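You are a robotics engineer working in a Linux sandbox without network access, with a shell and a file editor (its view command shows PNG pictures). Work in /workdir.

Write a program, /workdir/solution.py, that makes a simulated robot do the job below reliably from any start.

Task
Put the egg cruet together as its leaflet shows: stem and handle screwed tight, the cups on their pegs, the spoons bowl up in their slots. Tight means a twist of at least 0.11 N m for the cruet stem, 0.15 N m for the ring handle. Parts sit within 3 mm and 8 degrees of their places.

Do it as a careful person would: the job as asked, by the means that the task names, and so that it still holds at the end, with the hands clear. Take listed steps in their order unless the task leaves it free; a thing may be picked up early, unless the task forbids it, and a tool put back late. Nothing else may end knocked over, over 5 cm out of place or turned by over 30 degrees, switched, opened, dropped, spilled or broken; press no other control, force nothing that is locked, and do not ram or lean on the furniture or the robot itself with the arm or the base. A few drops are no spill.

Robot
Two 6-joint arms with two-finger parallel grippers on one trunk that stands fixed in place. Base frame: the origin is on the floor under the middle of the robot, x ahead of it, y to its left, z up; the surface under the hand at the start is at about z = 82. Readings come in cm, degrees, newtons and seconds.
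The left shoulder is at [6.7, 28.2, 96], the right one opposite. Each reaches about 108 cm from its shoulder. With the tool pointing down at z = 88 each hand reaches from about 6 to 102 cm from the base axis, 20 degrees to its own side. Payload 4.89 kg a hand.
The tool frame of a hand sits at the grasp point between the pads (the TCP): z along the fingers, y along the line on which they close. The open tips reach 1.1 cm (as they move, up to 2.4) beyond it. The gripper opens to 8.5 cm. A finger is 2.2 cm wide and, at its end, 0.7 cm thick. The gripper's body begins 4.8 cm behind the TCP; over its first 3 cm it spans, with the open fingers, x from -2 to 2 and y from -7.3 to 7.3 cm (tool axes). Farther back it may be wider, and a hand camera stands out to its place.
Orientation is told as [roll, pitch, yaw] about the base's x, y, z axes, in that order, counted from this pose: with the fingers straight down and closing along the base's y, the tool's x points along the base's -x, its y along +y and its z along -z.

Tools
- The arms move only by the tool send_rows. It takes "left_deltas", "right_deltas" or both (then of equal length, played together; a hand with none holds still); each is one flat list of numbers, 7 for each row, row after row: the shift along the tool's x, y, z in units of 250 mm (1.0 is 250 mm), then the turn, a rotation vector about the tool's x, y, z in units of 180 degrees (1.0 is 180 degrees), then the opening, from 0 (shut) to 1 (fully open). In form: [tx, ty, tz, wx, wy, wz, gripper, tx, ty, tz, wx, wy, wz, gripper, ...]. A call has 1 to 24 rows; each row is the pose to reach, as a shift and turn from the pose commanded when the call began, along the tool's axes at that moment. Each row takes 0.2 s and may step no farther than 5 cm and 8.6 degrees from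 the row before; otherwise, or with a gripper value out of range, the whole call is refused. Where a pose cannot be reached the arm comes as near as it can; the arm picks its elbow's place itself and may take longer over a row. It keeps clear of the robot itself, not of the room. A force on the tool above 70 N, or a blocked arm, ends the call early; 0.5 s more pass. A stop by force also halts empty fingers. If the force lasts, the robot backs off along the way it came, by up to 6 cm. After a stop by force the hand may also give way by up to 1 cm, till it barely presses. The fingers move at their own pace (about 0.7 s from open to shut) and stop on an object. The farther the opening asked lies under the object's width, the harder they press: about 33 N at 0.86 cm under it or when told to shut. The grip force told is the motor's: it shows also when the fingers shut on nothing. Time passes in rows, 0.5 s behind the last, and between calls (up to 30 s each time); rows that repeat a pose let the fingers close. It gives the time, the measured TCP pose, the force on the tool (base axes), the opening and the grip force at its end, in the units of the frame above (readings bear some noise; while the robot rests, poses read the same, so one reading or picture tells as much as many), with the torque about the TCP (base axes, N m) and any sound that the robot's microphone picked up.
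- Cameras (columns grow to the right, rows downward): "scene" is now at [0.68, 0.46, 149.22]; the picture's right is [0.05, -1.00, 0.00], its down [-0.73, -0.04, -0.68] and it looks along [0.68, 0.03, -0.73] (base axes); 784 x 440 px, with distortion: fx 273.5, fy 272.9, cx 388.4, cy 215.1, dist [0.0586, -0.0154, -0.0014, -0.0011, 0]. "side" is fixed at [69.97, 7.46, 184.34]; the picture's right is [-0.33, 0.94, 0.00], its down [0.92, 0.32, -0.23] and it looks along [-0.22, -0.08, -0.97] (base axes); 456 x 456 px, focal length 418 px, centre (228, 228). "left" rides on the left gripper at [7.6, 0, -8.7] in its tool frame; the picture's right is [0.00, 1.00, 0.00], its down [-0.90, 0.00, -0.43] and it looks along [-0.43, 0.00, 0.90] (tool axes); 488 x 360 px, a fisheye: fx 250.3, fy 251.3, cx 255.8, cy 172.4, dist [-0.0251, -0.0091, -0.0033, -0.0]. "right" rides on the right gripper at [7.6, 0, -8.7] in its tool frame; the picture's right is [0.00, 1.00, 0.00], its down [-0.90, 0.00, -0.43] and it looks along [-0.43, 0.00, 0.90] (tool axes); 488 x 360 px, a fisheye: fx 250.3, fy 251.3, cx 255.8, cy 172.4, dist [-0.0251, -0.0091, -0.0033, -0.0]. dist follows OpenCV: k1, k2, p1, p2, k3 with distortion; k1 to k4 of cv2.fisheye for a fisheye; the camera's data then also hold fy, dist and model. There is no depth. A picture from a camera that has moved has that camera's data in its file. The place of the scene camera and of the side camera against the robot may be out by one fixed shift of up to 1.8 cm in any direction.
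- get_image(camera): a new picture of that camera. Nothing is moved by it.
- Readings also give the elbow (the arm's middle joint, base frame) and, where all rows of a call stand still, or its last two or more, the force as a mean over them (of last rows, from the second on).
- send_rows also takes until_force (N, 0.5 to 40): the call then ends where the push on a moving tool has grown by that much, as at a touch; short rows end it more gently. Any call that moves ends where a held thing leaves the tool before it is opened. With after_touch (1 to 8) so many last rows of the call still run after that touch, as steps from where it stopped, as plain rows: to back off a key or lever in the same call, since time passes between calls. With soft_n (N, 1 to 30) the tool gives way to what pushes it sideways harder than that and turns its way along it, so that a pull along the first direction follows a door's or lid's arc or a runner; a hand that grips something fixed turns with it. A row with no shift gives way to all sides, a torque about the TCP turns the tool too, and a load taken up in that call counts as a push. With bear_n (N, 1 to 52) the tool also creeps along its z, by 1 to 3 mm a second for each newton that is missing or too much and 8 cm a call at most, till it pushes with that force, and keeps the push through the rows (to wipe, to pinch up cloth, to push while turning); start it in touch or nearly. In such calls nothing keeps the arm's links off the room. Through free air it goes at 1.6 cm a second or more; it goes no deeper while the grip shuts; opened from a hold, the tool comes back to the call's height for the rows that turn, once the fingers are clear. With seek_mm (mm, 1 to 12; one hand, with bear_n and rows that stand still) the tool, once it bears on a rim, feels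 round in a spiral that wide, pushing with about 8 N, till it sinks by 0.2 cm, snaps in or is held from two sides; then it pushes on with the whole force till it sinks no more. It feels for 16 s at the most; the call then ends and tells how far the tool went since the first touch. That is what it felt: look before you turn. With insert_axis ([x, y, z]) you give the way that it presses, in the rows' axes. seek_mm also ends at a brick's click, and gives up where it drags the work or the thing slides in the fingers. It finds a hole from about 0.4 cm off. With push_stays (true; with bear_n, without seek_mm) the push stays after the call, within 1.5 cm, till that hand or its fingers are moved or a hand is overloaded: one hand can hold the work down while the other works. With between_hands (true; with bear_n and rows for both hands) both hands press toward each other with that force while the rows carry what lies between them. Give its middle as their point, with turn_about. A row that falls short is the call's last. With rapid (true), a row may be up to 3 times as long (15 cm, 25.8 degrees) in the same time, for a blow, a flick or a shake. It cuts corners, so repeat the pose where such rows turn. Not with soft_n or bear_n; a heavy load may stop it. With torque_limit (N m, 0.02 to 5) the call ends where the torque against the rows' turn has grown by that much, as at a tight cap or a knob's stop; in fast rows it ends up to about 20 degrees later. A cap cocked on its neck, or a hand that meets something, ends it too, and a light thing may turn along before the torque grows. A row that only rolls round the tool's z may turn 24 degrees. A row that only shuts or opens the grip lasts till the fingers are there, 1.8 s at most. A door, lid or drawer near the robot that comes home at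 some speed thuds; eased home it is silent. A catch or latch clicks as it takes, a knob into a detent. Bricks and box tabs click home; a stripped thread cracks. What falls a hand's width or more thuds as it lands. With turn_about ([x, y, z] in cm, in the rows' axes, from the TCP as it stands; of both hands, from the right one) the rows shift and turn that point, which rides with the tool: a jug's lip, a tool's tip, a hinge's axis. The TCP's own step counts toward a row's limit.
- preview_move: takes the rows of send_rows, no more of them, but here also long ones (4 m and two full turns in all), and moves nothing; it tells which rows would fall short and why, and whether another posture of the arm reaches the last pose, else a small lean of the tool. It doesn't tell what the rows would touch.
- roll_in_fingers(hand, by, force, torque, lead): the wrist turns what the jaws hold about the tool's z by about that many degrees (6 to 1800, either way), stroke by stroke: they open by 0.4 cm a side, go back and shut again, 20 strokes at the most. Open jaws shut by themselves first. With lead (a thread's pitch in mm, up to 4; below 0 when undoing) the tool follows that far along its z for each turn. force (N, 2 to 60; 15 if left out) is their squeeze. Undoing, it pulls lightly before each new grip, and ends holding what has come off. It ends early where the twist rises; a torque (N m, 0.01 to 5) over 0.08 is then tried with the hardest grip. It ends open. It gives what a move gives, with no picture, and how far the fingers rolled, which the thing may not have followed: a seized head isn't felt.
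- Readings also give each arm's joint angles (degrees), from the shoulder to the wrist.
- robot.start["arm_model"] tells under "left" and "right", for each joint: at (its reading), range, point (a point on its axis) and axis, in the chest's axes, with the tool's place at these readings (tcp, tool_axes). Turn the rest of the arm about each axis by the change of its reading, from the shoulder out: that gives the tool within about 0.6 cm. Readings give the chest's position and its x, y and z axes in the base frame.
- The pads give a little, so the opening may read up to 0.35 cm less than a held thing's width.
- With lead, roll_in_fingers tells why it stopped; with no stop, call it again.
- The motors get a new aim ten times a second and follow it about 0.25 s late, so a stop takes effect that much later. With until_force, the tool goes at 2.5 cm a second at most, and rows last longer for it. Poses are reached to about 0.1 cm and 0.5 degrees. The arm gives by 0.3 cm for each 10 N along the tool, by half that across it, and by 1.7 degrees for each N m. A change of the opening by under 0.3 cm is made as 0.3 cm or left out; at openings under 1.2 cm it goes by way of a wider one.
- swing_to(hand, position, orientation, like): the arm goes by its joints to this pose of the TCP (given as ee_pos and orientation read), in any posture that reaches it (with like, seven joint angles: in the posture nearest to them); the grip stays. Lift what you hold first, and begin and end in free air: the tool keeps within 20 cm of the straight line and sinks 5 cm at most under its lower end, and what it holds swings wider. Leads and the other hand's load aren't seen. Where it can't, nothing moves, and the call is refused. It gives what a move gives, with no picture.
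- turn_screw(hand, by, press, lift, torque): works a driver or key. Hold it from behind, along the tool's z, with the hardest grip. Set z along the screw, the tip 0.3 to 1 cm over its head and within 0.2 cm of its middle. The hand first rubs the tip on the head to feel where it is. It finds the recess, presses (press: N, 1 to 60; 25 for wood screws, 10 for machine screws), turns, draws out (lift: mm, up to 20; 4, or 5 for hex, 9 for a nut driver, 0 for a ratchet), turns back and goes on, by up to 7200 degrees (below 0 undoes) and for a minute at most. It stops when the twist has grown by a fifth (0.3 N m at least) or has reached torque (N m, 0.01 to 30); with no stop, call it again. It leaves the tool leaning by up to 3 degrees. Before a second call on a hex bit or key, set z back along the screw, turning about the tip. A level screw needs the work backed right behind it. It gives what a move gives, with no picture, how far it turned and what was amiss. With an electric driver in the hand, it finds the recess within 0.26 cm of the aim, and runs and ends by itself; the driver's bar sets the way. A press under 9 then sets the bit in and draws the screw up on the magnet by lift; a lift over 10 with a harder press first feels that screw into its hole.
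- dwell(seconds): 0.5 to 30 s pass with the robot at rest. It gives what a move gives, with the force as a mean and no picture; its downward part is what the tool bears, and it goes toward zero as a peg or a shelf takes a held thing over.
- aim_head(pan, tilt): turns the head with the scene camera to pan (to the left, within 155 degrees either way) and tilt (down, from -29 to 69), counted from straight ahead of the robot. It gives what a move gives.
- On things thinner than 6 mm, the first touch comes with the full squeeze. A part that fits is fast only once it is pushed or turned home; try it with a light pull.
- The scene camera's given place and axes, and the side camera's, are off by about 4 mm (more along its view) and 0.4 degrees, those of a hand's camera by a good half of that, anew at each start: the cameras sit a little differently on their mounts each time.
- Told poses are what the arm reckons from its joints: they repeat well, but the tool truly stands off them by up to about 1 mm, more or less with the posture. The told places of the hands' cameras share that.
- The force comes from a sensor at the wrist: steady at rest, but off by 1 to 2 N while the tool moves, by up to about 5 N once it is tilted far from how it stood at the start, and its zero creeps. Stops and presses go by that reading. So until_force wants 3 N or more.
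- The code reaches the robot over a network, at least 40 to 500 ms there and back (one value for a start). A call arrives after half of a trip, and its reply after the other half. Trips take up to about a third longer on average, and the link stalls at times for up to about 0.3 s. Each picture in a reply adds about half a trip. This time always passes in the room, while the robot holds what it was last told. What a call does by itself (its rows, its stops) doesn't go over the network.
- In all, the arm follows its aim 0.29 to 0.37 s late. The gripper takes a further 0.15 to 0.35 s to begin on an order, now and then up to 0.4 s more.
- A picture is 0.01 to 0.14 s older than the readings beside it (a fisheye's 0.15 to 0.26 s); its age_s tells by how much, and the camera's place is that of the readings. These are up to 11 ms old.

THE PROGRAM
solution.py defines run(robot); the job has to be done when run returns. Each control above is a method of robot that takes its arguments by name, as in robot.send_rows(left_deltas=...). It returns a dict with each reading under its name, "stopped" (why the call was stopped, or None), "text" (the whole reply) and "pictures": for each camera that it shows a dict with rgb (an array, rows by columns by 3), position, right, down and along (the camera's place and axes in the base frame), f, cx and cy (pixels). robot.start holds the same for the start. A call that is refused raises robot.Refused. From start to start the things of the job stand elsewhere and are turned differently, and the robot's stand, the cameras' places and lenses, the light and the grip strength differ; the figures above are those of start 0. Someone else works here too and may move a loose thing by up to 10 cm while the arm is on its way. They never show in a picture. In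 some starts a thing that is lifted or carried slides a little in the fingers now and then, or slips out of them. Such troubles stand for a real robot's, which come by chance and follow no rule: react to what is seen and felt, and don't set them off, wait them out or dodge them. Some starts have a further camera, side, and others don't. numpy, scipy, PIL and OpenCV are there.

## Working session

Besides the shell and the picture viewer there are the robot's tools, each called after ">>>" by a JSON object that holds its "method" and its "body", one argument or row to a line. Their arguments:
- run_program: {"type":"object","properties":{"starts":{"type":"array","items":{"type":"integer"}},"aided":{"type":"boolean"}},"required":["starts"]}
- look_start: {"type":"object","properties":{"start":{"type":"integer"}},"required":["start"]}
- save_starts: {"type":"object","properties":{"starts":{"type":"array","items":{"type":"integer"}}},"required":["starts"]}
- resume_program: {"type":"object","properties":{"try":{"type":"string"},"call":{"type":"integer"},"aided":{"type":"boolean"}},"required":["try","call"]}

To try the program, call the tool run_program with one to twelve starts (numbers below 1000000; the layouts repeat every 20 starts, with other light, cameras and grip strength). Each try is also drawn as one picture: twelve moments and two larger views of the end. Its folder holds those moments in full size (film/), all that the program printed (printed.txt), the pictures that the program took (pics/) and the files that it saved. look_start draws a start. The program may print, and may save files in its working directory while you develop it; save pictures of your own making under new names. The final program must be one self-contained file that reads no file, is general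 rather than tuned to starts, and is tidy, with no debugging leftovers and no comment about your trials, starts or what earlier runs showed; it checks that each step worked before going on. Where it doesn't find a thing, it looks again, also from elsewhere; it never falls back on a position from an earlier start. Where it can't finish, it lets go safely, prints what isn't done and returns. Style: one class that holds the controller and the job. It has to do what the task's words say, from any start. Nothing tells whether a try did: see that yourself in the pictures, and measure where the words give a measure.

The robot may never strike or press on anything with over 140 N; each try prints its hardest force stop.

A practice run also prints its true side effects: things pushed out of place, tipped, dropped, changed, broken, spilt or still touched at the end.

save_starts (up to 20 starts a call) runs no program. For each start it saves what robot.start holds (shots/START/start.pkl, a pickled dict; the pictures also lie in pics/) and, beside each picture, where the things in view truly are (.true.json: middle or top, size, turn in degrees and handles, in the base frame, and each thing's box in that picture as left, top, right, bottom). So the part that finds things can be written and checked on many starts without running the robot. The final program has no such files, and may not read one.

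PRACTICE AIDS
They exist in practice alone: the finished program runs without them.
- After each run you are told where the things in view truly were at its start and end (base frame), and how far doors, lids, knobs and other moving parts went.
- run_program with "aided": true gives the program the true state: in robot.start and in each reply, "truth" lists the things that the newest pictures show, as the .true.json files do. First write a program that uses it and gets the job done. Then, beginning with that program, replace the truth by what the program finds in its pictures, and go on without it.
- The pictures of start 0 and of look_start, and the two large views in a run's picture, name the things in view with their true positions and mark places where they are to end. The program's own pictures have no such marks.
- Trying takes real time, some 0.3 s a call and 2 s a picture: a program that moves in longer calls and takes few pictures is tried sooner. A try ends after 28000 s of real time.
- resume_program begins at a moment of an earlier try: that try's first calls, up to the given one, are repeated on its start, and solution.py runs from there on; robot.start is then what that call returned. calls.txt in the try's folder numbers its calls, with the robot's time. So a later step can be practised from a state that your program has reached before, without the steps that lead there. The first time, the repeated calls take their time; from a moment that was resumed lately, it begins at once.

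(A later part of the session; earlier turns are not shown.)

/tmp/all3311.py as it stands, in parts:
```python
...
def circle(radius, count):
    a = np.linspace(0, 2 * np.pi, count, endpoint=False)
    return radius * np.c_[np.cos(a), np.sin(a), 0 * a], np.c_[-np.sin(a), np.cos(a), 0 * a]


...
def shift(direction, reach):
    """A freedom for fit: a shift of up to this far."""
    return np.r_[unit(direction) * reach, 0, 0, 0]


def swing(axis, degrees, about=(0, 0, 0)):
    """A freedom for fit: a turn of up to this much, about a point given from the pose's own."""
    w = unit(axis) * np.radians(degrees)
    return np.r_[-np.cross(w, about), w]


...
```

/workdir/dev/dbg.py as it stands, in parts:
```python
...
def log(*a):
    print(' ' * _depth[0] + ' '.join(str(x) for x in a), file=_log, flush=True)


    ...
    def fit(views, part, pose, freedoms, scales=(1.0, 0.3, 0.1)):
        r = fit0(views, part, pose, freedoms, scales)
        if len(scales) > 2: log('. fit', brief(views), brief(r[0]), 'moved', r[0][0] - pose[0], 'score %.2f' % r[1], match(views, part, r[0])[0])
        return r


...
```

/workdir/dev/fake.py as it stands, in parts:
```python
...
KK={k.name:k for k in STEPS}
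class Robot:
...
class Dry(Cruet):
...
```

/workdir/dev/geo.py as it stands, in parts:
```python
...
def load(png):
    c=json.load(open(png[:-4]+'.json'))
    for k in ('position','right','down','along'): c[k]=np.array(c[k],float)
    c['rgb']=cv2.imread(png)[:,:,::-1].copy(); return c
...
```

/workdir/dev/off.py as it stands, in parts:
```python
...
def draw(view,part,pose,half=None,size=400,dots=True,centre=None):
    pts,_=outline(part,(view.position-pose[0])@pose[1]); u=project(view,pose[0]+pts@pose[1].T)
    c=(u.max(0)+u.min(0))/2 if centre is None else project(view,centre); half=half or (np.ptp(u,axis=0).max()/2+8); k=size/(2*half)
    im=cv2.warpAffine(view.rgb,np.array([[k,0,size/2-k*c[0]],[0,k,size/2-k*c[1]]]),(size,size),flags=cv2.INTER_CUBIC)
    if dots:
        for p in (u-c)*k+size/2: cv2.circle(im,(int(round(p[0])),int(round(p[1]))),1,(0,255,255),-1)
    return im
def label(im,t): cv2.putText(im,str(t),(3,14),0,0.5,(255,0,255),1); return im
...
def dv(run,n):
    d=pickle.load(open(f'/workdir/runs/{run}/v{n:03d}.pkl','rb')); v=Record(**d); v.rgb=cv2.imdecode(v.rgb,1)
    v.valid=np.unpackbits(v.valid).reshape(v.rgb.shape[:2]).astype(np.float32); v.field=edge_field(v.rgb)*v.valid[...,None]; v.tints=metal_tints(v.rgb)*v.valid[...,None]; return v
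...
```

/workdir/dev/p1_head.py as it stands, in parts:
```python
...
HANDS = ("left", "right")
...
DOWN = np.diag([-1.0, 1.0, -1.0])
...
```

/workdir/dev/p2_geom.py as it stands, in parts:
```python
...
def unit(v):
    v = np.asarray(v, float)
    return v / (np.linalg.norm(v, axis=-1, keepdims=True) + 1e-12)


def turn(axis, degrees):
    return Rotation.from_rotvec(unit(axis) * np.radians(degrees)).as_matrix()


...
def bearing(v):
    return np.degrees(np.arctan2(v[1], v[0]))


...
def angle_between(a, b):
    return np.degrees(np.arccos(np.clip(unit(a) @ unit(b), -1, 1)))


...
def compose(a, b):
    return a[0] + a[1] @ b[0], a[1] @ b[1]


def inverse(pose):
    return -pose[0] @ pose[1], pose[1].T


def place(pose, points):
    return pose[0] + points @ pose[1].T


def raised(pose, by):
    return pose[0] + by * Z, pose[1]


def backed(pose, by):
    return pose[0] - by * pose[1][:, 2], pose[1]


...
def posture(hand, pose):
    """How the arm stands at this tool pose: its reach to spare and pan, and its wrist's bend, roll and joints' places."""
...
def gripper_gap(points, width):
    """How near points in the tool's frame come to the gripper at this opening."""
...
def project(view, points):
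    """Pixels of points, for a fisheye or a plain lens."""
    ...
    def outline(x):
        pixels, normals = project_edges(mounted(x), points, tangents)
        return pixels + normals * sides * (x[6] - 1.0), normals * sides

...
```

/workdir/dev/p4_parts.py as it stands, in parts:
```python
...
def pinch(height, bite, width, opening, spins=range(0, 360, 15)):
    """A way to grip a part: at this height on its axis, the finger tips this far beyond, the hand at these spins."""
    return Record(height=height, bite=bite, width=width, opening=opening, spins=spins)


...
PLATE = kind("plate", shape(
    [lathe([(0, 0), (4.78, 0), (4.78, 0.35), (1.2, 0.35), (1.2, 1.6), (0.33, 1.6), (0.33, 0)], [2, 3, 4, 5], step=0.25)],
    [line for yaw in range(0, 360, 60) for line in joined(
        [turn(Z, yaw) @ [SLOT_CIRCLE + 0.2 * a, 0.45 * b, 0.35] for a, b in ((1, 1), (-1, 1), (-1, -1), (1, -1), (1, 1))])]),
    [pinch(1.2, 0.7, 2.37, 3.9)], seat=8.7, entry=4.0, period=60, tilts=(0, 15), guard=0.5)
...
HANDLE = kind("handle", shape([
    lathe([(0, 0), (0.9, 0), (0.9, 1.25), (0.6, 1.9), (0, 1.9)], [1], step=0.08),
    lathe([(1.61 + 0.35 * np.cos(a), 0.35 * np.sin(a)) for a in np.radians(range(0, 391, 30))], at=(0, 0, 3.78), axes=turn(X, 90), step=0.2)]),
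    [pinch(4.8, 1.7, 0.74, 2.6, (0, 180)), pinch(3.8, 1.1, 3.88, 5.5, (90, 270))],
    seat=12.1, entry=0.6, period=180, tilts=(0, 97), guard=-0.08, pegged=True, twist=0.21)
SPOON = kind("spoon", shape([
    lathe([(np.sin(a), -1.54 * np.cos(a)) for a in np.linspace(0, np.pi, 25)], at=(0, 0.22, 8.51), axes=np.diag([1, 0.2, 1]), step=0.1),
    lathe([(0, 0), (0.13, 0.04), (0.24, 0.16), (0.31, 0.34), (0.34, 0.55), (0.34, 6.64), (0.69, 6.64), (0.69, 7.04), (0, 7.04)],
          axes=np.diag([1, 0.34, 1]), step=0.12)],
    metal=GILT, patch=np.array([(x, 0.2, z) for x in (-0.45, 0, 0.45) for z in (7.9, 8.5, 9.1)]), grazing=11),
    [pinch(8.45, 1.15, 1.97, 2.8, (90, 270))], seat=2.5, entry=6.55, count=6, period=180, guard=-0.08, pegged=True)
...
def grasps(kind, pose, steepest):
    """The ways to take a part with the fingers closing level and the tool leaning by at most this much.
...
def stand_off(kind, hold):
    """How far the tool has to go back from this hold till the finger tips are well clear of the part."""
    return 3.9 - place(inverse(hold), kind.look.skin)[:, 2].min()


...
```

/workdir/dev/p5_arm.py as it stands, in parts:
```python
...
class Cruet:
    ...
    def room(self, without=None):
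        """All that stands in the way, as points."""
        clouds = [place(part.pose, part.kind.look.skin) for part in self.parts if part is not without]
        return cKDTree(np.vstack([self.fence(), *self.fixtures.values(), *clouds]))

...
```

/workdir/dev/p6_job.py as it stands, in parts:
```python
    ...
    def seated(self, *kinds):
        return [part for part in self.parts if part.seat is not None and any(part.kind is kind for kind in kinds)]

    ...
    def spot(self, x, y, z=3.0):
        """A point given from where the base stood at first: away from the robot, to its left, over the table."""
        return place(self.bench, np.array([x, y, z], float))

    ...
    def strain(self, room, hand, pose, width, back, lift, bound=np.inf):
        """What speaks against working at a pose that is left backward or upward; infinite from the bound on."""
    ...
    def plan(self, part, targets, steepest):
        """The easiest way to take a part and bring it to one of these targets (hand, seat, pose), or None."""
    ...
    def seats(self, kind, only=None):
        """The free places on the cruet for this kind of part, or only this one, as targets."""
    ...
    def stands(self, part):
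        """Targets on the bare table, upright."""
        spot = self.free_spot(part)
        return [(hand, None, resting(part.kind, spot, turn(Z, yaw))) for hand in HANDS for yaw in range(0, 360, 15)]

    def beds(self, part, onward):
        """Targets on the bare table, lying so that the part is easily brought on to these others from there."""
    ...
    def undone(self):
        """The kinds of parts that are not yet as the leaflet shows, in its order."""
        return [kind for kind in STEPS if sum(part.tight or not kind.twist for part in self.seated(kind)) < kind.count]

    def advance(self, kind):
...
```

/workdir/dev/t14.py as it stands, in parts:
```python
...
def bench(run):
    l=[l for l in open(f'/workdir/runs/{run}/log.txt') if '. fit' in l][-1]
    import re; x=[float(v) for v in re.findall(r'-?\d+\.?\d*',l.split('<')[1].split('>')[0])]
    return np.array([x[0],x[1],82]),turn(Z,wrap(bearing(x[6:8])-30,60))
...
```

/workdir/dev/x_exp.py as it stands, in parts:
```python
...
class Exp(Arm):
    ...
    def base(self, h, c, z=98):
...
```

View /workdir/v/a.png

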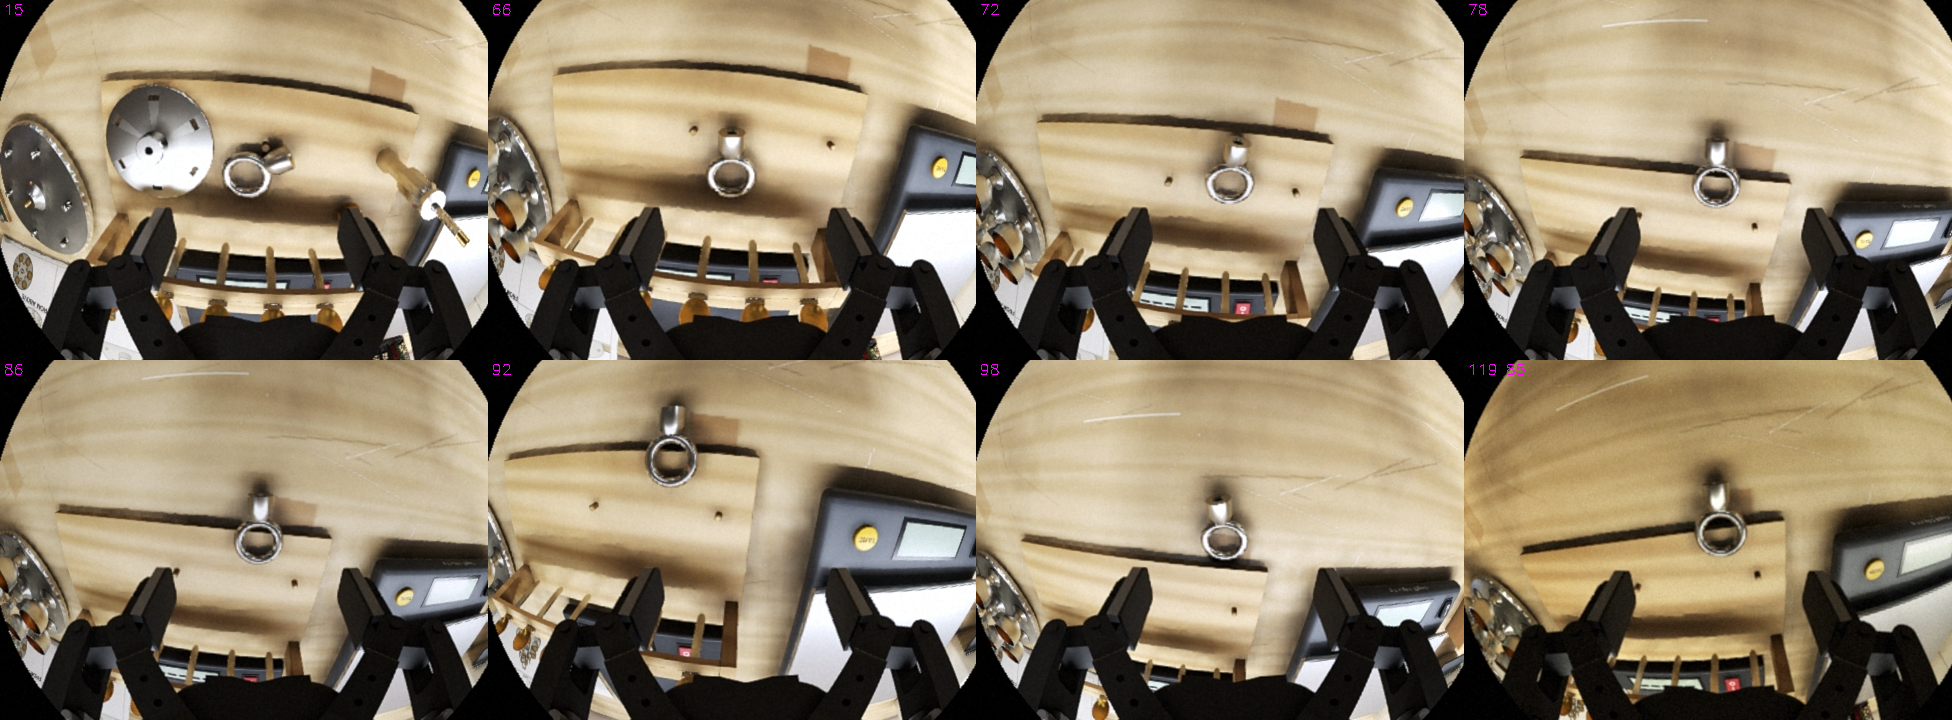

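```bash
cd /workdir/dev; cat fake.py | head -90; cat t23.py | head -40
```

```text
"""kinematic dry run of the planner on stored stocks"""
import sys, pickle, time, glob, os
open('/tmp/all%s.py'%os.getpid(),'w').write(''.join(open(f).read() for f in sorted(glob.glob("/workdir/dev/p[1-6]_*.py")))); exec(compile(open('/tmp/all%s.py'%os.getpid()).read(),'/tmp/all%s.py'%os.getpid(),'exec'))
np.set_printoptions(suppress=True,precision=1,linewidth=200)
KK={k.name:k for k in STEPS}
class Robot:
    Refused=ValueError
    def __init__(s,state): s.start=state; s.s=dict(state); s.s['t']=0; s.s['stopped']=None
    def send_rows(s,**a):
        h='left' if 'left_deltas' in a else 'right'; R=np.reshape(a[h+'_deltas'],(-1,7)); assert len(R)<=24,len(R)
        p=np.array(s.s[h+'_ee_pos']); A=Rotation.from_euler('xyz',s.s[h+'_orientation'],degrees=True).as_matrix()@DOWN
        last=np.zeros(3),Rotation.identity()
        for r in R:
            q=r[:3]*25,Rotation.from_rotvec(r[3:6]*np.pi); w=(last[1].inv()*q[1]).as_rotvec(degrees=True)
            assert np.linalg.norm(q[0]-last[0])<=5 and np.linalg.norm(w)<=(24 if np.hypot(*w[:2])<.5 else 8.6),(w,q[0]-last[0]); last=q
        s.s[h+'_ee_pos']=p+A@last[0]; s.s[h+'_orientation']=Rotation.from_matrix(A@last[1].as_matrix()@DOWN).as_euler('xyz',degrees=True)
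        s.s[h+'_gripper_width']=max(R[-1,6]*8.5,s.w); s.s['t']+=.2*len(R)+.7; s.s['stopped']='torque' if 'torque_limit' in a else None; s.s[h+'_ft_torque']=[0,0,.4 if R[-1,6]==0 else 0]
        return dict(s.s)
    def dwell(s,seconds):
        for h in HANDS: s.s[h+'_ft_torque']=[0,0,.4 if s.c.opening[h]==0 else 0]
        return dict(s.s)
shown=lambda v,p:True
class Dry(Cruet):
    def look(s,h): return None
    def confirm(s,v,part,reach): return part.pose
    def check_hold(s,v,plan): pass
    def inspect(s): pass
    def slot_seen(s,v,t,a): return t
    def examine(s,kind,d): pass
    def rake(s,part):
        st=s.plan_rake(part); s.robot.w=0; Cruet.rake(s,part); s.out.append('RAKE %s %s %s yaw %.0f'%(part.kind.name,st[0][0],st[2],lean_and_yaw(st[0],st[1])[1]))
        part.pose=part.pose[0]+st[2]*.85,part.pose[1]; s.parts.append(part)
    def screw(s,part): s.robot.w=part.kind.pinches[0].width; Cruet.screw(s,part); s.out.append('screw '+s.busy[0])
    def carry(s,plan):
        part=plan.part; s.robot.w=plan.grasp.pinch.width; put=compose(plan.target,plan.grasp.hold)
        if plan.cost>5 or plan.seat is None: s.out.append('%s%s %s %.0f/%.0f c%.0f'%(part.kind.name[:2],('>' if part.seat is not None else '') if plan.seat is not None else '*' if standing(plan.target) else '_',plan.hand[0],plan.grasp.slant,angle_between(put[1][:,2],-Z),plan.cost))
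        Cruet.carry(s,plan)
    def hunt(s,kind): raise RuntimeError('hunt '+kind.name)
def dry(run):
    S=pickle.load(open(f'/workdir/runs/{run}/stock.pkl','rb')); r=Robot(S['state']); r.w=0; c=Dry(r); r.c=c; c.out=[]
    c.base,c.bench,c.fixtures=S['base'],S['bench'],S['fixtures']; c.busy='right'; parts=[(n,p) for n,p in S['parts'] if p[1][2,2]>.99 or not os.path.exists(f'/workdir/runs/{run}/close.pkl')]
    parts+=[(d[1],d[4]) for d in pickle.load(open('/workdir/dev/close_true.pkl','rb')) if d[0]==run]
    for t in pickle.load(open(f'/workdir/runs/{run}/truth.pkl','rb')) or []:
        if t['name']=='ring handle' and t['tilt']<5: parts=[x for x in parts if x[0]!='handle']+[('handle',(np.array(t['centre'])-2.9*Z,turn(Z,t['yaw'])))]
    parts+=[('cup',(c.spot(-14,-40,0),np.eye(3)))]*(6-sum(n=='cup' for n,p in parts))
    c.parts=[Record(kind=KK[n],pose=p,seat=None,tight=False) for n,p in parts]; c.note_rack(); t=time.time()
    try:
        for i in range(40):
            if c.undone(): c.advance(c.undone()[0])
    except (Setback,RuntimeError) as e: c.out.append('!!'+str(e))
    print(run[9:],'%.0fs cpu %.0f'%(c.state['t'],time.time()-t),'|'.join(c.out).replace('sp r 10/10','R').replace('sp l 10/10','L').replace('screw ','S'),flush=True); return c
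if __name__=='__main__':
    R=[os.path.basename(r) for r in sorted(glob.glob('/workdir/runs/01[679]_*'))]
    for run in (R[int(sys.argv[1])::2] if len(sys.argv[1])==1 else sys.argv[1:]): dry(run)
from fake import *
import traceback
route0=Cruet.route
def route(s,hand,goal,room,width,load=None):
    w=route0(s,hand,goal,room,width,load)
    if w is None:
        st=s.pose(hand)
        print('NOWAY',hand,'called from',[f.name for f in traceback.extract_stack()[-5:-1]])
        for n,p in (('start',st),('goal',goal)):
            a=posture(hand,p); print(n,p[0],'z',p[1][:,2]*10,'spare %.1f roll %.0f pan %.0f'%(a.spare,a.roll,a.pan),'yaw %.0f'%lean_and_yaw(hand,p)[1],'clr %.2f'%s.clearance(room,hand,p,width,load), 'bench',place(inverse(s.bench),p[0]))
        for rise in (0,5,12):
            h=max(st[0][2],goal[0][2])+rise; way=[st,(at_height(st[0],h),st[1]),(at_height(goal[0],h),goal[1]),goal]
            print(rise,[np.array([s.clearance(room,hand,p,width,load) for p in between(hand,a,b,3,16)]) for a,b in zip(way,way[1:])])
    return w
Cruet.route=route
for r in sys.argv[1:]: dry('016_start'+r)
```

```bash
cd /workdir/dev; cat > t48.py <<'E'
from fake import *
np.set_printoptions(precision=2)
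def setup(run):
    S=pickle.load(open(f'/workdir/runs/{run}/stock.pkl','rb')); r=Robot(S['state']); r.w=0; c=Dry(r); r.c=c; c.out=[]
    c.base,c.bench,c.fixtures=S['base'],S['bench'],S['fixtures']; c.busy='left'
    c.parts=[Record(kind=KK[n],pose=p,seat=None,tight=False) for n,p in S['parts']]; return c
def P(p,z,x): z=unit(z); x=unit(np.array(x)-z*(z@x)); return np.array(p,float),np.c_[x,np.cross(z,x),z]
def upto(c,kind):
    while c.undone()[0] is not kind: c.advance(c.undone()[0])
if __name__=='__main__':
  c=setup('021_start116'); upto(c,HANDLE); h=next(p for p in c.parts if p.kind is HANDLE)
  print(c.fixtures['rack'][-20::10], c.bench[0])
  for pose in (P([54.29,6.33,83.95],[.46,-.88,-.14],[.88,.47,0]),P([53.69,7.32,83.9],[.99,0,-.13],[0,1,-.06]),P([50.18,10.09,83.9],[.98,-.18,-.11],[.18,.98,0])):
    h.pose=pose; room=c.room(h); print()
    for g in grasps(HANDLE,pose,50):
        pick=compose(pose,g.hold)
        near=room.data[room.query_ball_point(backed(pick,8)[0],14)]; gaps=[gripper_gap(place(inverse(pick),q[None]),g.pinch.opening) for q in near]
        print(g.pinch.width,g.spin,g.lean,'slant %.0f'%g.slant,[round(c.strain(room,hand,pick,g.pinch.opening,stand_off(HANDLE,g.hold),2.2),1) for hand in HANDS],'gap %.2f'%min(gaps),near[np.argmin(gaps)],'roll %.0f'%posture('left',pick).roll)
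    b=c.beds(h,c.stands(h)); print([round(bearing(x[2][1][:,2])) for x in b[::2]]); pl=c.plan(h,b,50); print(pl and pl.cost)
E
python3 t48.py
```

```text
[[53.79  4.81 83.2 ]
 [54.83 15.26 83.2 ]] [ 59.2  -22.98  82.  ]

3.88 90 -100 slant 2 [inf, inf] gap 0.00 [61.86  5.08 89.8 ] roll 143
3.88 270 100 slant 2 [inf, inf] gap 0.00 [61.86  5.08 89.8 ] roll -37
3.88 90 -90 slant 8 [inf, inf] gap 0.00 [61.94 -6.42 93.44] roll 145
3.88 270 90 slant 8 [inf, inf] gap 0.00 [61.78  4.28 89.8 ] roll -35
3.88 90 -110 slant 12 [inf, inf] gap 0.00 [61.9   5.48 89.8 ] roll 141
3.88 270 110 slant 12 [inf, inf] gap 0.00 [61.9   5.48 89.8 ] roll -39
3.88 90 -80 slant 18 [inf, inf] gap 0.00 [60.58 -7.76 90.2 ] roll 148
3.88 270 80 slant 18 [inf, inf] gap 0.00 [61.66  3.07 89.8 ] roll -32
3.88 90 -120 slant 22 [inf, inf] gap 0.44 [61.98  6.29 89.8 ] roll 140
3.88 270 120 slant 22 [inf, inf] gap 0.44 [61.98  6.29 89.8 ] roll -40
3.88 90 -70 slant 28 [inf, inf] gap 0.00 [61.66 -9.9  90.2 ] roll 152
3.88 270 70 slant 28 [inf, inf] gap 0.00 [62.37 -2.85 93.65] roll -28
3.88 270 130 slant 32 [np.float64(5.8), np.float64(6.1)] gap 0.87 [62.14  7.89 90.2 ] roll -41
3.88 90 -130 slant 32 [np.float64(7.1), np.float64(5.8)] gap 0.87 [62.14  7.89 90.2 ] roll 139
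3.88 90 -60 slant 38 [inf, inf] gap 0.00 [61.66 -9.9  86.7 ] roll 156
3.88 270 60 slant 38 [inf, inf] gap 0.00 [60.98 -3.75 90.2 ] roll -24
3.88 270 140 slant 42 [np.float64(7.4), np.float64(7.8)] gap 1.48 [62.26  9.1  90.2 ] roll -40
3.88 90 -140 slant 42 [np.float64(7.8), np.float64(6.4)] gap 1.48 [62.26  9.1  90.2 ] roll 140
3.88 270 50 slant 48 [inf, inf] gap 0.00 [60.54 -8.16 90.2 ] roll -20
3.88 90 -50 slant 48 [inf, inf] gap 0.00 [61.66 -9.9  85.7 ] roll 160
[-90, 60, 90, 120]
None

3.88 90 -100 slant 3 [inf, inf] gap 0.05 [63.48  8.66 93.44] roll -158
3.88 270 100 slant 3 [np.float64(1.1), np.float64(1.1)] gap 2.25 [63.    4.95 92.88] roll 22
3.88 90 -90 slant 7 [inf, inf] gap 0.00 [63.62  8.43 92.51] roll -160
3.88 270 90 slant 7 [np.float64(2.2), np.float64(2.2)] gap 0.88 [63.04  5.24 93.05] roll 20
3.88 90 -110 slant 13 [np.float64(3.7), np.float64(3.0)] gap 1.25 [63.56  9.13 93.65] roll -157
3.88 270 110 slant 13 [np.float64(1.5), np.float64(1.5)] gap 2.84 [54.01  4.62 83.75] roll 23
3.88 90 -80 slant 17 [inf, inf] gap 0.00 [63.03  4.79 93.2 ] roll -162
3.88 270 80 slant 17 [inf, inf] gap 0.00 [63.03  4.79 93.2 ] roll 18
3.88 90 -120 slant 23 [np.float64(4.5), np.float64(3.9)] gap 2.68 [54.01  4.62 83.75] roll -156
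3.88 270 120 slant 23 [np.float64(2.4), np.float64(2.3)] gap 2.68 [54.01  4.62 83.75] roll 24
3.88 90 -70 slant 27 [inf, inf] gap 0.00 [61.42  0.67 89.8 ] roll -164
3.88 270 70 slant 27 [inf, inf] gap 0.00 [61.42  0.67 89.8 ] roll 16
3.88 90 -130 slant 33 [np.float64(5.9), np.float64(5.3)] gap 2.15 [54.01  4.62 83.75] roll -157
3.88 270 130 slant 33 [np.float64(3.8), np.float64(3.7)] gap 2.15 [54.01  4.62 83.75] roll 23
3.88 90 -60 slant 37 [inf, inf] gap 0.00 [61.85  0.62 89.8 ] roll -166
3.88 270 60 slant 37 [inf, inf] gap 0.00 [61.85  0.62 89.8 ] roll 14
3.88 90 -140 slant 43 [np.float64(7.8), np.float64(7.2)] gap 1.55 [54.01  4.62 83.75] roll -158
3.88 270 140 slant 43 [np.float64(7.9), np.float64(7.8)] gap 1.55 [54.01  4.62 83.75] roll 22
3.88 90 -50 slant 47 [inf, inf] gap 0.00 [62.89  0.95 87.96] roll -169
3.88 270 50 slant 47 [inf, inf] gap 0.00 [62.89  0.95 87.96] roll 11
[-90, 60, 90, 120]
None

3.88 90 -100 slant 4 [np.float64(6.5), np.float64(4.7)] gap 0.35 [63.56  9.13 93.65] roll -169
3.88 270 100 slant 4 [np.float64(2.5), np.float64(2.5)] gap 0.74 [53.79  4.81 83.75] roll 11
3.88 90 -90 slant 6 [inf, inf] gap 0.00 [63.54  8.21 92.31] roll -170
3.88 270 90 slant 6 [np.float64(2.7), np.float64(2.7)] gap 0.70 [53.79  4.81 83.75] roll 10
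3.88 90 -110 slant 14 [np.float64(5.5), np.float64(3.7)] gap 0.83 [53.79  4.81 83.75] roll -169
3.88 270 110 slant 14 [np.float64(2.7), np.float64(2.7)] gap 0.83 [53.79  4.81 83.75] roll 11
3.88 90 -80 slant 16 [inf, inf] gap 0.00 [63.39  8.25 91.71] roll -171
3.88 270 80 slant 16 [np.float64(3.3), np.float64(3.2)] gap 0.69 [53.79  4.81 83.75] roll 9
3.88 270 120 slant 24 [np.float64(3.4), np.float64(3.4)] gap 0.89 [53.79  4.81 83.2 ] roll 12
3.88 90 -120 slant 24 [np.float64(6.2), np.float64(4.4)] gap 0.89 [53.79  4.81 83.2 ] roll -168
3.88 90 -70 slant 26 [inf, inf] gap 0.00 [62.44  6.64 90.2 ] roll -172
3.88 270 70 slant 26 [np.float64(4.4), np.float64(4.4)] gap 0.66 [53.79  4.81 83.75] roll 8
3.88 270 130 slant 34 [np.float64(4.8), np.float64(4.8)] gap 0.89 [53.79  4.81 83.75] roll 12
3.88 90 -130 slant 34 [np.float64(7.7), np.float64(5.8)] gap 0.89 [53.79  4.81 83.75] roll -168
3.88 270 60 slant 36 [inf, inf] gap 0.00 [62.18  8.29 89.8 ] roll 7
3.88 90 -60 slant 36 [inf, inf] gap 0.00 [62.02  6.69 89.8 ] roll -173
3.88 270 140 slant 44 [inf, inf] gap 0.89 [53.79  4.81 83.75] roll 11
3.88 90 -140 slant 44 [np.float64(9.6), np.float64(7.8)] gap 0.89 [53.79  4.81 83.75] roll -169
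3.88 90 -50 slant 46 [inf, inf] gap 0.00 [61.86  5.08 89.8 ] roll -175
3.88 270 50 slant 46 [inf, inf] gap 0.00 [61.86  5.08 89.8 ] roll 5
[-90, 60, 90, 120]
None
```

```bash
cd /workdir/dev; ./L 021_114 560 1100 '^(> (carry|inspect|screw|rake|hunt|forget|make_way)|\. (found|base|TEXT|likeness|shown spoon|TRUE confirm)|!!|= \{hand)' 260 | sed 's/part=//; s/grasp={pinch={height=8.45}//' | head -70
```

```text
. likeness 0.92 last 0.98
. TRUE confirm collar true-model [0.1 -0.02 0.] tilt 0/0 yaw 83.0/180
> rake t=580 handle@<[73.86 22.72 84.04] z[0.73 -0.67 -0.15] x[0.67 0.74 -0.03]>
. likeness 0.67 last 0.63
. TRUE confirm handle true-model [0.08 0.1 -0.09] tilt 98/99 yaw 50.0/48
> forget t=613 handle@<[73.84 22.73 84.13] z[0.73 -0.67 -0.15] x[0.67 0.74 -0.03]>
. found 0.62 off 0.18 handle@<[72.85 24.87 83.97] z[0.97 -0.21 -0.15] x[0.22 0.98 0.]>
> rake t=623 handle@<[72.85 24.87 83.97] z[0.97 -0.21 -0.15] x[0.22 0.98 0.]>
. likeness 0.49 last 0.49
. TRUE confirm handle true-model [0.09 0.14 -0.13] tilt 98/99 yaw 80.0/76
> forget t=657 handle@<[72.85 24.91 84.18] z[0.96 -0.23 -0.16] x[0.24 0.97 0.09]>
. found 0.64 off 0.19 handle@<[69.12 27.25 83.96] z[0.94 -0.32 -0.13] x[0.31 0.95 -0.08]>
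> rake t=667 handle@<[69.12 27.25 83.96] z[0.94 -0.32 -0.13] x[0.31 0.95 -0.08]>
. likeness 0.66 last 0.65
. TRUE confirm handle true-model [0.06 0.16 -0.05] tilt 98/97 yaw 74.0/71
> forget t=701 handle@<[69.15 27.28 84.01] z[0.94 -0.33 -0.13] x[0.32 0.94 -0.08]>
. found 0.64 off 0.13 handle@<[67.2 28.93 82.9] z[0.98 0.19 0.08] x[-0.19 0.98 0.02]>
> rake t=711 handle@<[67.2 28.93 82.9] z[0.98 0.19 0.08] x[-0.19 0.98 0.02]>
. likeness 0.60 last 0.54
. TRUE confirm handle true-model [-0.01 0.13 -0.01] tilt 84/84 yaw 101.0/101
> forget t=744 handle@<[67.22 28.91 82.89] z[0.97 0.2 0.11] x[-0.19 0.98 -0.03]>
. found 0.68 off 0.13 handle@<[64.76 28.84 83.15] z[0.93 0.33 -0.16] x[-0.35 0.93 -0.09]>
> carry t=754 {hand=left handle@<[64.76 28.84 83.15] z[0.93 0.33 -0.16] x[-0.35 0.93 -0.09]>
. likeness 0.60 last 0.49
. TRUE confirm handle true-model [0.17 0.14 -0.02] tilt 98/98 yaw 112.0/111
. likeness 0.63 last 0.63
. TRUE confirm handle true-model [0.02 0.08 0.03] tilt 0/0 yaw -26.0/-26
> carry t=798 {hand=right handle@<[59.08 2.61 82.] x[0.87 -0.5 0.]>
. likeness 0.43 last 0.58
. TRUE confirm handle true-model [0.07 0.02 0.03] tilt 0/0 yaw -26.0/-25
> screw t=834 handle@<[78.14 -7.03 95.5] x[0.17 -0.99 0.]>
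> inspect t=960
. base moved [-0.1 0 0.] turned 0.1 None
> carry t=973 {hand=left spoon@<[82.8 9.47 83.6] x[0.09 1. 0.]>
!! approach Setback the right hand fell short
!! take Setback the right hand fell short
!! carry Setback the right hand fell short
!! fetch Setback the right hand fell short
> carry t=984 {hand=right spoon@<[82.8 9.47 83.6] x[0.09 1. 0.]>
. likeness 0.69 last 0.83
. TRUE confirm spoon true-model [-0.02 -0.07 -0.03] tilt 0/0 yaw -95.0/85
. shown spoon 2 [0.75]
> carry t=1021 {hand=left spoon@<[83.15 13.45 83.6] x[0.09 1. 0.]>
. likeness 0.61 last 0.90
. TRUE confirm spoon true-model [-0.09 0.04 -0.03] tilt 0/0 yaw -95.0/85
. shown spoon 1 [0.84]
> carry t=1061 {hand=left spoon@<[83.51 17.45 83.6] x[0.09 1. 0.]>
. likeness 0.59 last 0.76
. TRUE confirm spoon true-model [-0.04 0.08 -0.03] tilt 0/0 yaw -95.0/85
```

```bash
cd /workdir/dev; ./L 021_114 1061 1330 '^(> (carry|inspect|screw|rake|hunt|forget|make_way)|\. (found|base|TEXT|shown spoon)|!!|= \{hand)' 160 | sed 's/part=//; s/grasp={pinch={height=8.45}//' | head -24; cat > t49.py <<'E'
from t48 import *
c=setup(sys.argv[1]); 
for p in c.parts:
    if p.kind is HANDLE: p.pose=c.spot(-14,25,0),np.eye(3)
upto(c,SPOON); sp=sorted([p for p in c.parts if p.kind is SPOON],key=lambda p:p.pose[0][1])
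print(c.base['left'][0],bearing(c.base['left'][1][:,0]))
for s in sp:
    row=[]
    for seat in range(6):
        cell=''
        for hand in HANDS:
            pl=c.plan(s,[t for t in c.seats(SPOON,seat) if t[0]==hand],32); cell+=' %s%s'%(hand[0],'%4.1f/%2.0f'%(pl.cost,pl.grasp.slant) if pl else '  -    ')
        row.append(cell)
    print(s.pose[0][:2],'|'.join(row))
print([t[2][0][:2] for t in c.seats(SPOON)[:6]])
E
python3 t49.py 021_start114;python3 t49.py 021_start115; python3 t49.py 021_start107
```

```text
. shown spoon 1 [0.84]
> carry t=1061 {hand=left spoon@<[83.51 17.45 83.6] x[0.09 1. 0.]>
. shown spoon 5 [0.99]
> make_way t=1102 spoon@<[83.84 21.45 83.6] x[0.09 1. 0.]>
= {hand=right spoon@<[76.54 -3.66 85.9] x[0.91 0.42 0.]>  spin=270 lean=10 slant=10.00 cost=0.00} seat=3 target=<[75.85 -10.14 85
> carry t=1102 {hand=right spoon@<[76.54 -3.66 85.9] x[0.91 0.42 0.]>
. shown spoon 3 [0.86]
> carry t=1145 {hand=left spoon@<[83.84 21.45 83.6] x[0.09 1. 0.]>
. shown spoon 1 [0.82]
> make_way t=1183 spoon@<[84.23 25.43 83.6] x[0.09 1. 0.]>
= {hand=right spoon@<[74.26 -6.69 85.9] x[0.09 1. 0.]>  spin=270 lean=10 slant=10.00 cost=0.00} seat=4 target=<[79.64 -10.48 85.9
> carry t=1183 {hand=right spoon@<[74.26 -6.69 85.9] x[0.09 1. 0.]>
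. shown spoon 4 [0.83]
> carry t=1226 {hand=left spoon@<[84.23 25.43 83.6] x[0.09 1. 0.]>
. shown spoon 2 [0.73]
> make_way t=1265 spoon@<[84.66 29.38 83.6] x[0.09 1. 0.]>
> rake t=1265 spoon@<[84.66 29.38 83.6] x[0.09 1. 0.]>
> forget t=1276 spoon@<[84.56 29.91 83.6] x[0.09 1. 0.]>
!! rake Setback no way to take the spoon
!! fetch Setback no way to take the spoon
> hunt t=1280 spoon
. found 0.72 off 0.12 spoon@<[84.55 29.9 83.54] x[0.09 1. 0.]>
> make_way t=1292 spoon@<[84.55 29.9 83.54] x[0.09 1. 0.]>
> rake t=1292 spoon@<[84.55 29.9 83.54] x[0.09 1. 0.]>
[78.27 -7.17 83.4 ] 24.786044010431755
[82.8   9.47]  l  -     r  -    | l 7.5/10 r 9.6/20| l 6.7/ 0 r 9.3/20| l  -     r 9.3/20| l  -     r 9.8/20| l  -     r  -    
[83.15 13.45]  l  -     r  -    | l 7.8/10 r12.5/30| l 7.0/ 0 r12.2/30| l  -     r12.2/30| l  -     r12.8/30| l13.1/10 r  -    
[83.51 17.45]  l  -     r  -    | l 7.7/10 r13.6/30| l 6.9/ 0 r13.3/30| l  -     r13.3/30| l  -     r13.9/30| l12.6/10 r  -    
[83.84 21.45]  l  -     r  -    | l 7.7/10 r  -    | l 6.9/ 0 r  -    | l  -     r  -    | l  -     r  -    | l12.4/10 r  -    
[84.23 25.43]  l  -     r  -    | l 7.7/10 r  -    | l 7.0/ 0 r  -    | l  -     r  -    | l  -     r  -    | l12.4/10 r  -    
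[84.66 29.38]  l  -     r  -    | l 7.8/10 r  -    | l 7.0/ 0 r  -    | l  -     r  -    | l  -     r  -    | l12.5/10 r  -    
[array([80.37, -3.98]), array([76.58, -3.65]), array([74.4 , -6.76]), array([ 76. , -10.2]), array([ 79.78, -10.54]), array([81.97, -7.43])]
[80.26 -7.05 83.4 ] -27.64090332998562
[82.62 10.05]  l  -     r  -    | l  -     r  -    | l 7.4/10 r 9.5/20| l 7.1/ 0 r 9.3/20| l  -     r 9.4/20| l  -     r10.0/20
[82.43 14.06]  l  -     r  -    | l  -     r  -    | l 7.7/10 r10.2/20| l 7.4/ 0 r10.0/20| l  -     r10.0/20| l  -     r10.7/20
[82.25 18.06]  l  -     r  -    | l  -     r  -    | l 7.7/10 r12.8/30| l 7.4/ 0 r12.6/30| l  -     r12.6/30| l  -     r13.8/30
[82.07 22.07]  l  -     r  -    | l  -     r  -    | l 7.7/10 r  -    | l 7.4/ 0 r  -    | l  -     r  -    | l  -     r  -    
[81.9  26.06]  l  -     r  -    | l  -     r  -    | l 7.7/10 r  -    | l 7.4/ 0 r  -    | l  -     r  -    | l  -     r  -    
[81.67 30.05]  l  -     r  -    | l  -     r  -    | l 7.7/10 r  -    | l 7.4/ 0 r  -    | l  -     r  -    | l  -     r  -    
[array([84.09, -6.89]), array([82.06, -3.67]), array([78.26, -3.83]), array([76.5, -7.2]), array([ 78.53, -10.41]), array([ 82.33, -10.25])]
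[77.32 -8.25 83.4 ] -28.916191682913706
[79.31  8.05]  l11.1/10 r  -    | l10.8/20 r 8.9/10| l 7.3/10 r 7.2/10| l 6.6/ 0 r 7.0/10| l  -     r 7.0/10| l  -     r 7.6/10
[78.92 12.04]  l11.5/10 r  -    | l10.7/20 r 9.6/10| l 7.6/10 r 7.9/10| l 6.9/ 0 r 7.7/10| l  -     r 7.8/10| l  -     r 8.4/10
[78.63 16.02]  l11.7/10 r  -    | l10.8/20 r  -    | l 7.6/10 r 9.5/20| l 6.9/ 0 r 9.3/20| l  -     r 9.4/20| l  -     r10.0/20
[78.36 20.  ]  l11.7/10 r  -    | l10.8/20 r  -    | l 7.7/10 r10.6/20| l 6.9/ 0 r10.4/20| l  -     r10.4/20| l  -     r11.1/20
[78.01 24.01]  l11.6/10 r  -    | l10.7/20 r  -    | l 7.5/10 r13.2/30| l 6.8/ 0 r13.0/30| l  -     r13.0/30| l  -     r13.8/30
[77.67 27.97]  l11.7/10 r  -    | l10.7/20 r  -    | l 7.6/10 r  -    | l 6.9/ 0 r  -    | l  -     r  -    | l  -     r  -    
[array([81.11, -8.28]), array([79.15, -5.03]), array([75.35, -5.1 ]), array([73.52, -8.43]), array([ 75.48, -11.68]), array([ 79.28, -11.61])]
```

```bash
cd /workdir/dev; cat > t50.py <<'E'
from t48 import *
c=setup(sys.argv[1]); 
for p in c.parts:
    if p.kind is HANDLE: p.pose=c.spot(-14,25,0),np.eye(3)
upto(c,SPOON); sp=sorted([p for p in c.parts if p.kind is SPOON],key=lambda p:p.pose[0][1])
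h=c.seated(HANDLE)[0]; s=sp[0]; T=c.seats(SPOON); far=int(sys.argv[2])
for hy in (0,30,60,90,120,150):
  h.pose=h.pose[0],turn(Z,hy); room=c.room(s); print('handle yaw',hy)
  for hand,seat,target in T:
    if seat==far:
      for g in grasps(SPOON,target,45):
        put=compose(target,g.hold); a=posture(hand,put); top=raised(put,8.75)
        if a.spare>-2 and g.spin==270 or g.spin==90 and a.spare>-2:
          st=c.strain(room,hand,put,2.8,stand_off(SPOON,g.hold),8.75)
          if hy==0 or st<99: print('  ',hand,g.spin,g.lean,'spare %.1f top %.1f roll %.0f bend %.0f'%(a.spare,posture(hand,top).spare,a.roll,a.bend),'gap %.2f'%gripper_gap(place(inverse(put),room.data),2.8),'strain %.1f'%st)
E
python3 t50.py 021_start114 0; grep "> inspect t=960" -B3 ../runs/021_start114/log.txt | cut -c1-100
```

```text
handle yaw 0
   right 90 0 spare 5.4 top 2.3 roll 37 bend 90 gap 0.68 strain 2.8
   right 270 0 spare 5.4 top 2.3 roll -143 bend 90 gap 0.68 strain 4.3
   right 90 -10 spare 1.2 top -1.9 roll 35 bend 96 gap 0.58 strain inf
   right 90 10 spare 9.6 top 6.5 roll 39 bend 84 gap 0.00 strain inf
   right 270 -10 spare 9.6 top 6.5 roll -141 bend 84 gap 0.00 strain inf
   right 270 10 spare 1.2 top -1.9 roll -145 bend 96 gap 0.58 strain inf
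   right 90 20 spare 13.7 top 10.7 roll 39 bend 77 gap 0.00 strain inf
   right 90 30 spare 17.5 top 14.7 roll 39 bend 70 gap 0.00 strain inf
   right 90 40 spare 20.8 top 18.4 roll 38 bend 63 gap 0.00 strain inf
   left 90 0 spare 1.5 top -1.5 roll 78 bend 90 gap 0.66 strain inf
   left 270 0 spare 1.5 top -1.5 roll -102 bend 90 gap 0.66 strain inf
   left 90 -10 spare 1.1 top -1.9 roll 75 bend 100 gap 0.57 strain inf
   left 90 10 spare 1.9 top -1.1 roll 80 bend 80 gap 0.00 strain inf
   left 270 -10 spare 1.9 top -1.1 roll -100 bend 80 gap 0.00 strain inf
   left 270 10 spare 1.1 top -1.9 roll -105 bend 100 gap 0.57 strain inf
   left 90 20 spare 2.2 top -0.6 roll 83 bend 70 gap 0.00 strain inf
   left 270 20 spare 0.7 top -2.3 roll -109 bend 109 gap 0.43 strain inf
   left 90 30 spare 2.4 top -0.2 roll 85 bend 60 gap 0.00 strain inf
   left 270 30 spare 0.1 top -2.7 roll -113 bend 118 gap 0.34 strain inf
   left 90 40 spare 2.6 top 0.2 roll 88 bend 50 gap 0.00 strain inf
   left 270 40 spare -0.5 top -3.2 roll -118 bend 126 gap 0.30 strain inf
handle yaw 30
handle yaw 60
   right 90 0 spare 5.4 top 2.3 roll 37 bend 90 gap 0.31 strain 3.9
   right 270 0 spare 5.4 top 2.3 roll -143 bend 90 gap 0.31 strain 5.4
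handle yaw 90
   right 90 0 spare 5.4 top 2.3 roll 37 bend 90 gap 0.28 strain 4.0
   right 270 0 spare 5.4 top 2.3 roll -143 bend 90 gap 0.28 strain 5.5
handle yaw 120
   right 90 0 spare 5.4 top 2.3 roll 37 bend 90 gap 0.74 strain 2.7
   right 270 0 spare 5.4 top 2.3 roll -143 bend 90 gap 0.74 strain 4.1
handle yaw 150
   right 90 0 spare 5.4 top 2.3 roll 37 bend 90 gap 0.74 strain 2.7
   right 270 0 spare 5.4 top 2.3 roll -143 bend 90 gap 0.74 strain 4.1
   right 90 10 spare 9.6 top 6.5 roll 39 bend 84 gap 0.44 strain 3.8
   right 270 -10 spare 9.6 top 6.5 roll -141 bend 84 gap 0.44 strain 5.2
  . twist 0.220
  . t=957.9 r n=1  [78.12, -7.05, 100.55] [-0.4, -0.2, 77.4] F [-0.6, 0.5, 0.7] Tz -0.01 w 5.26 
  . t=959.6 r n=3  [78.11, -7.06, 104.05] [-0.4, -0.2, 76.9] F [-0.8, 1.0, -0.1] Tz -0.01 w 5.26 
 > inspect t=960
```

```bash
cd /workdir/dev; cat t36.py; ./L 021_115 700 1000 '^(> (carry|lower|steer)|\. t=|\. TRUE hold1|!!)' 150 | grep -A42 -m1 'carry.*right part=spoon' | cut -c1-140
```

```text
from off import *
import re
def holdfit(v,pose):
    ax=v.tool[1][:,1]; ab=pose[1][:,2]*8.45
    return fit([v],SPOON.look,pose,[shift(Z,.5),swing(ax,6,ab),swing(np.cross(ax,Z),9,ab)])
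def taps(run):
    n=None; out=[]
    for l in open(f'/workdir/runs/{run}/log.txt'):
        l=l.strip()
        if l.startswith('. view'): n=int(l.split()[2])
        elif l.startswith('. fit') and '92.1' in l and 'z[0. 0. 1.]' in l: g=re.findall(r'\[([-\d. e]+)\]',l); plate=np.fromstring(g[0],sep=' '),np.fromstring(g[2],sep=' '); ps=float(l.split('score')[1].split()[0])
        elif l.startswith('. t='):
            g=re.findall(r'\[([-\d., ]+)\]',l); f=f'/workdir/runs/{run}/h{n or 0:03d}.pkl'
            if "'until_force': 4" in l and os.path.exists(f):
                name,pinch,hold=pickle.load(open(f,'rb'))
                if name=='spoon' and eval(g[0])[2]>93:
                    v=dv(run,n); p0=compose(compose(v.tool,inverse(hold)),(-.15*Y,np.eye(3)))
                    if v.width>1.9: out.append(Record(n=n,v=v,p0=p0,plate=plate,ps=ps,last=last,ok=eval(g[0])[2]<97,z=eval(g[0])[2]))
            last=np.array(eval(g[-3])),Rotation.from_euler('xyz',eval(g[-2]),degrees=True).as_matrix()@DOWN
    return out
def rel(t,p):
    d=place(t.last,compose(inverse(t.v.tool),p)[0])-t.plate[0]-3.8*t.plate[1]; return d@t.plate[1],d@np.cross(Z,t.plate[1])
def show(t,p,s):
    c=(p[0]+t.plate[0]+3.8*t.plate[1])/2; im=draw(t.v,SPOON.look,p,half=26,size=260,centre=c); u=project(t.v,place((t.plate[0],turn(Z,bearing(t.plate[1]))),outline(PLATE.look,np.array([9,0,18.]))[0]))
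    for q in (u-project(t.v,c))*5+130: cv2.circle(im,(int(q[0]),int(q[1])),1,(255,0,0),-1)
    return label(im,'%d %s %+.2f s%.2f p%.2f'%(t.n,'OK' if t.ok else 'no',rel(t,p)[0],s,t.ps))
if __name__=='__main__':
    sheet([show(t,*holdfit(t.v,t.p0)) for run in ('019_start104','019_start109') for t in taps(run)[:12]],6,'/workdir/v/a.png')
```

```bash
cd /workdir/dev; ./L 021_115 700 1600 '^(> carry.*spoon|= \{hand|!! lower)' 150 | head; cat > t51.py <<'E'
from off import *
import re
def taps(run):
    n=None; out=[]; fits=[]
    for l in open(f'/workdir/runs/{run}/log.txt'):
        l=l.strip()
        if l.startswith('. view'): n=int(l.split()[2]); fits=[]
        elif l.startswith('. fit [view') and l.count('view')==1:
            g=[np.fromstring(x,sep=' ') for x in re.findall(r'\[([-\d. e]+)\]',l)]; fits.append((g[0],g[1],g[2],float(l.split('score')[1].split()[0])))
        elif l.startswith('. t='):
            g=re.findall(r'\[([-\d., ]+)\]',l); f=f'/workdir/runs/{run}/h{n or 0:03d}.pkl'
            if "'until_force': 4" in l and os.path.exists(f):
                name,pinch,hold=pickle.load(open(f,'rb'))
                if name=='spoon' and eval(g[0])[2]>93 and len(fits)>2:
                    v=dv(run,n); p0=compose(v.tool,inverse(hold)); pl=fits[-1]
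                    out.append(Record(run=run,n=n,v=v,p0=p0,tip=fits[0][0],ss=fits[0][3],plate=(pl[0],unit(pl[2])),ps=pl[3],last=last,ok=eval(g[0])[2]<97,z=eval(g[0])[2]))
            last=np.array(eval(g[-3])),Rotation.from_euler('xyz',eval(g[-2]),degrees=True).as_matrix()@DOWN
    return out
def holdfit(v,pose):
    ax=v.tool[1][:,1]; ab=pose[1][:,2]*8.45
    return fit([v],SPOON.look,pose,[shift(Z,.25),swing(ax,4,ab),swing(np.cross(ax,Z),8,ab)])
def rel(t,p):
    d=place(t.last,place(inverse(t.v.tool),p))-t.plate[0]-3.8*t.plate[1]; return d@t.plate[1],d@np.cross(Z,t.plate[1])
def show(t,dots=True):
    p,s=holdfit(t.v,t.p0); c=(p[0]+t.plate[0]+3.8*t.plate[1])/2; im=draw(t.v,SPOON.look,p,half=26,size=260,centre=c,dots=dots); u=project(t.v,place((t.plate[0],turn(Z,bearing(t.plate[1]))),outline(PLATE.look,np.array([9,0,18.]))[0]))
    for q in (u-project(t.v,c))*5+130: 
        if dots: cv2.circle(im,(int(q[0]),int(q[1])),1,(255,0,0),-1)
    return label(im,'%d %s %+.2f s%.2f p%.2f'%(t.n,'OK' if t.ok else 'no',rel(t,p[0])[0],s,t.ps))
if __name__=='__main__':
  for r in sorted(glob.glob('/workdir/runs/%s_*'%sys.argv[1])):
    s=''; new=True
    for t in taps(os.path.basename(r)):
        cam=t.v.position-t.tip; side=np.sign(cam@t.plate[1]); a,b=rel(t,t.tip)
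        if new: s+=' |%s%.0f/%+.0f:'%(t.v.hand[0],angle_between(t.v.tool[1][:,2],-Z),side*angle_between(cam,Z))
        s+=' %+.0f'%(100*a*side)+(',%+.0f'%(100*b) if abs(b)>.1 else '')+'*'*t.ok; new=t.ok
    print(r[-3:],s)
E
python3 t51.py 021
```

```text
!! lower Setback the spoon does not go onto its seat
> carry t=835 {hand=left part=spoon@<[82.43 14.06 83.6] x[-0.05 1. 0.]>
> carry t=902 {hand=left part=spoon@<[82.25 18.06 83.6] x[-0.05 1. 0.]>
!! lower Setback the spoon does not go onto its seat
> carry t=1059 {hand=left part=spoon@<[82.07 22.07 83.6] x[-0.05 1. 0.]>
= {hand=right part=spoon@<[77.94 -3.84 85.9] x[0.84 0.54 0.]> grasp={pinch={height=8.45} spin=90 lean=0 slant=0.00 cost=0.26} seat=5 target=<[82.08 -1
> carry t=1175 {hand=right part=spoon@<[77.94 -3.84 85.9] x[0.84 0.54 0.]>
!! lower Setback the spoon does not go onto its seat
> carry t=1337 {hand=left part=spoon@<[81.9 26.06 83.6] x[-0.05 1. 0.]>
= {hand=right part=spoon@<[77.94 -3.84 85.9] x[0.84 0.54 0.]> grasp={pinch={height=8.45} spin=90 lean=0 slant=0.00 cost=0.26} seat=5 target=<[82.08 -1
107  |l1/+23: +7* |l10/+28: +1* |r20/+35: -0 +5 -5 -7 +17* |r30/+42: -3 +3 -11 -3 +16* |r0/+23: +1* |l0/+22: -5* |r0/-23: -1* |r19/+35: -1 +0,-10 -4 +6*
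110  |r0/+22: -1* |r10/+28: -1* |r10/+28: -3* |r0/-22: -0* |r10/+29: +0* |l10/+29: -2 +7 -7*
112  |r0/+22: -0* |l0/+22: +3 +5 -7* |l10/+29: -0* |l10/+28: +5* |l10/+28: -5* |l0/+22: +2*
113  |r0/+22: -0* |l1/+23: -3* |l10/+29: -1* |r10/+29: -1 +8* |r20/+36: -8 +10* |r0/-23: +0* |l11/+29: -6* |l12/+30: +12 -8*
114  |r20/+35: +4* |l10/+29: +2* |l12/+16: -1* |r10/+29: +1* |l10/+29: -3* |r10/+29: +1* |l10/+28: -1*
115  |r20/+34: -0 +3 -5 -1 +15 -14 +3 -6 +25 -22 +12 -7 +34 -36 -1 +0 +8 -9 -3* |l10/+29: -2 +11 -3 -1 +18 -15 +4 -8 +22 -26 +8 -11 +35 -33 +3 +1 +8* |l11/+30: -7 +1 +18 -19 +2 +0 +22 -29 +7* |r0/-23: +1 +10 -9 +2 +13 -20 -1 -2 +22 -23 +11 -12 +35 -33 -2 -1 +7 -6 -2* |r0/-23: +3 +9 -10 +4 +20 -19 +3 +1 +22
116  |r0/+23: -2* |r0/+22: +0* |r10/+28: +5* |r0/+22: -1* |l10/+27: +3 +12 -6* |r0/-22: -2*
117  |r0/+24: +2* |r10/+30: +3 +6* |l10/+29: -1* |l10/+29: +2* |l0/+22: +4* |l0/+23: -2*
118  |r0/+23: +3* |r0/+22: +1* |r10/+29: -1* |r10/+29: -0* |l10/+28: +2* |l0/+22: +1*
119  |r0/+23: +3* |l1/+22: -2* |l10/+29: +5 +5 -10 -2* |l10/+28: -3* |l10/+28: +1 +11* |l0/+22: -2*
120 
121  |r0/+23: +1* |r0/+23: +1* |r10/+29: -2 +7* |r0/+23: +1* |l10/+29: -1 +6 -9* |r0/-23: +3*
```

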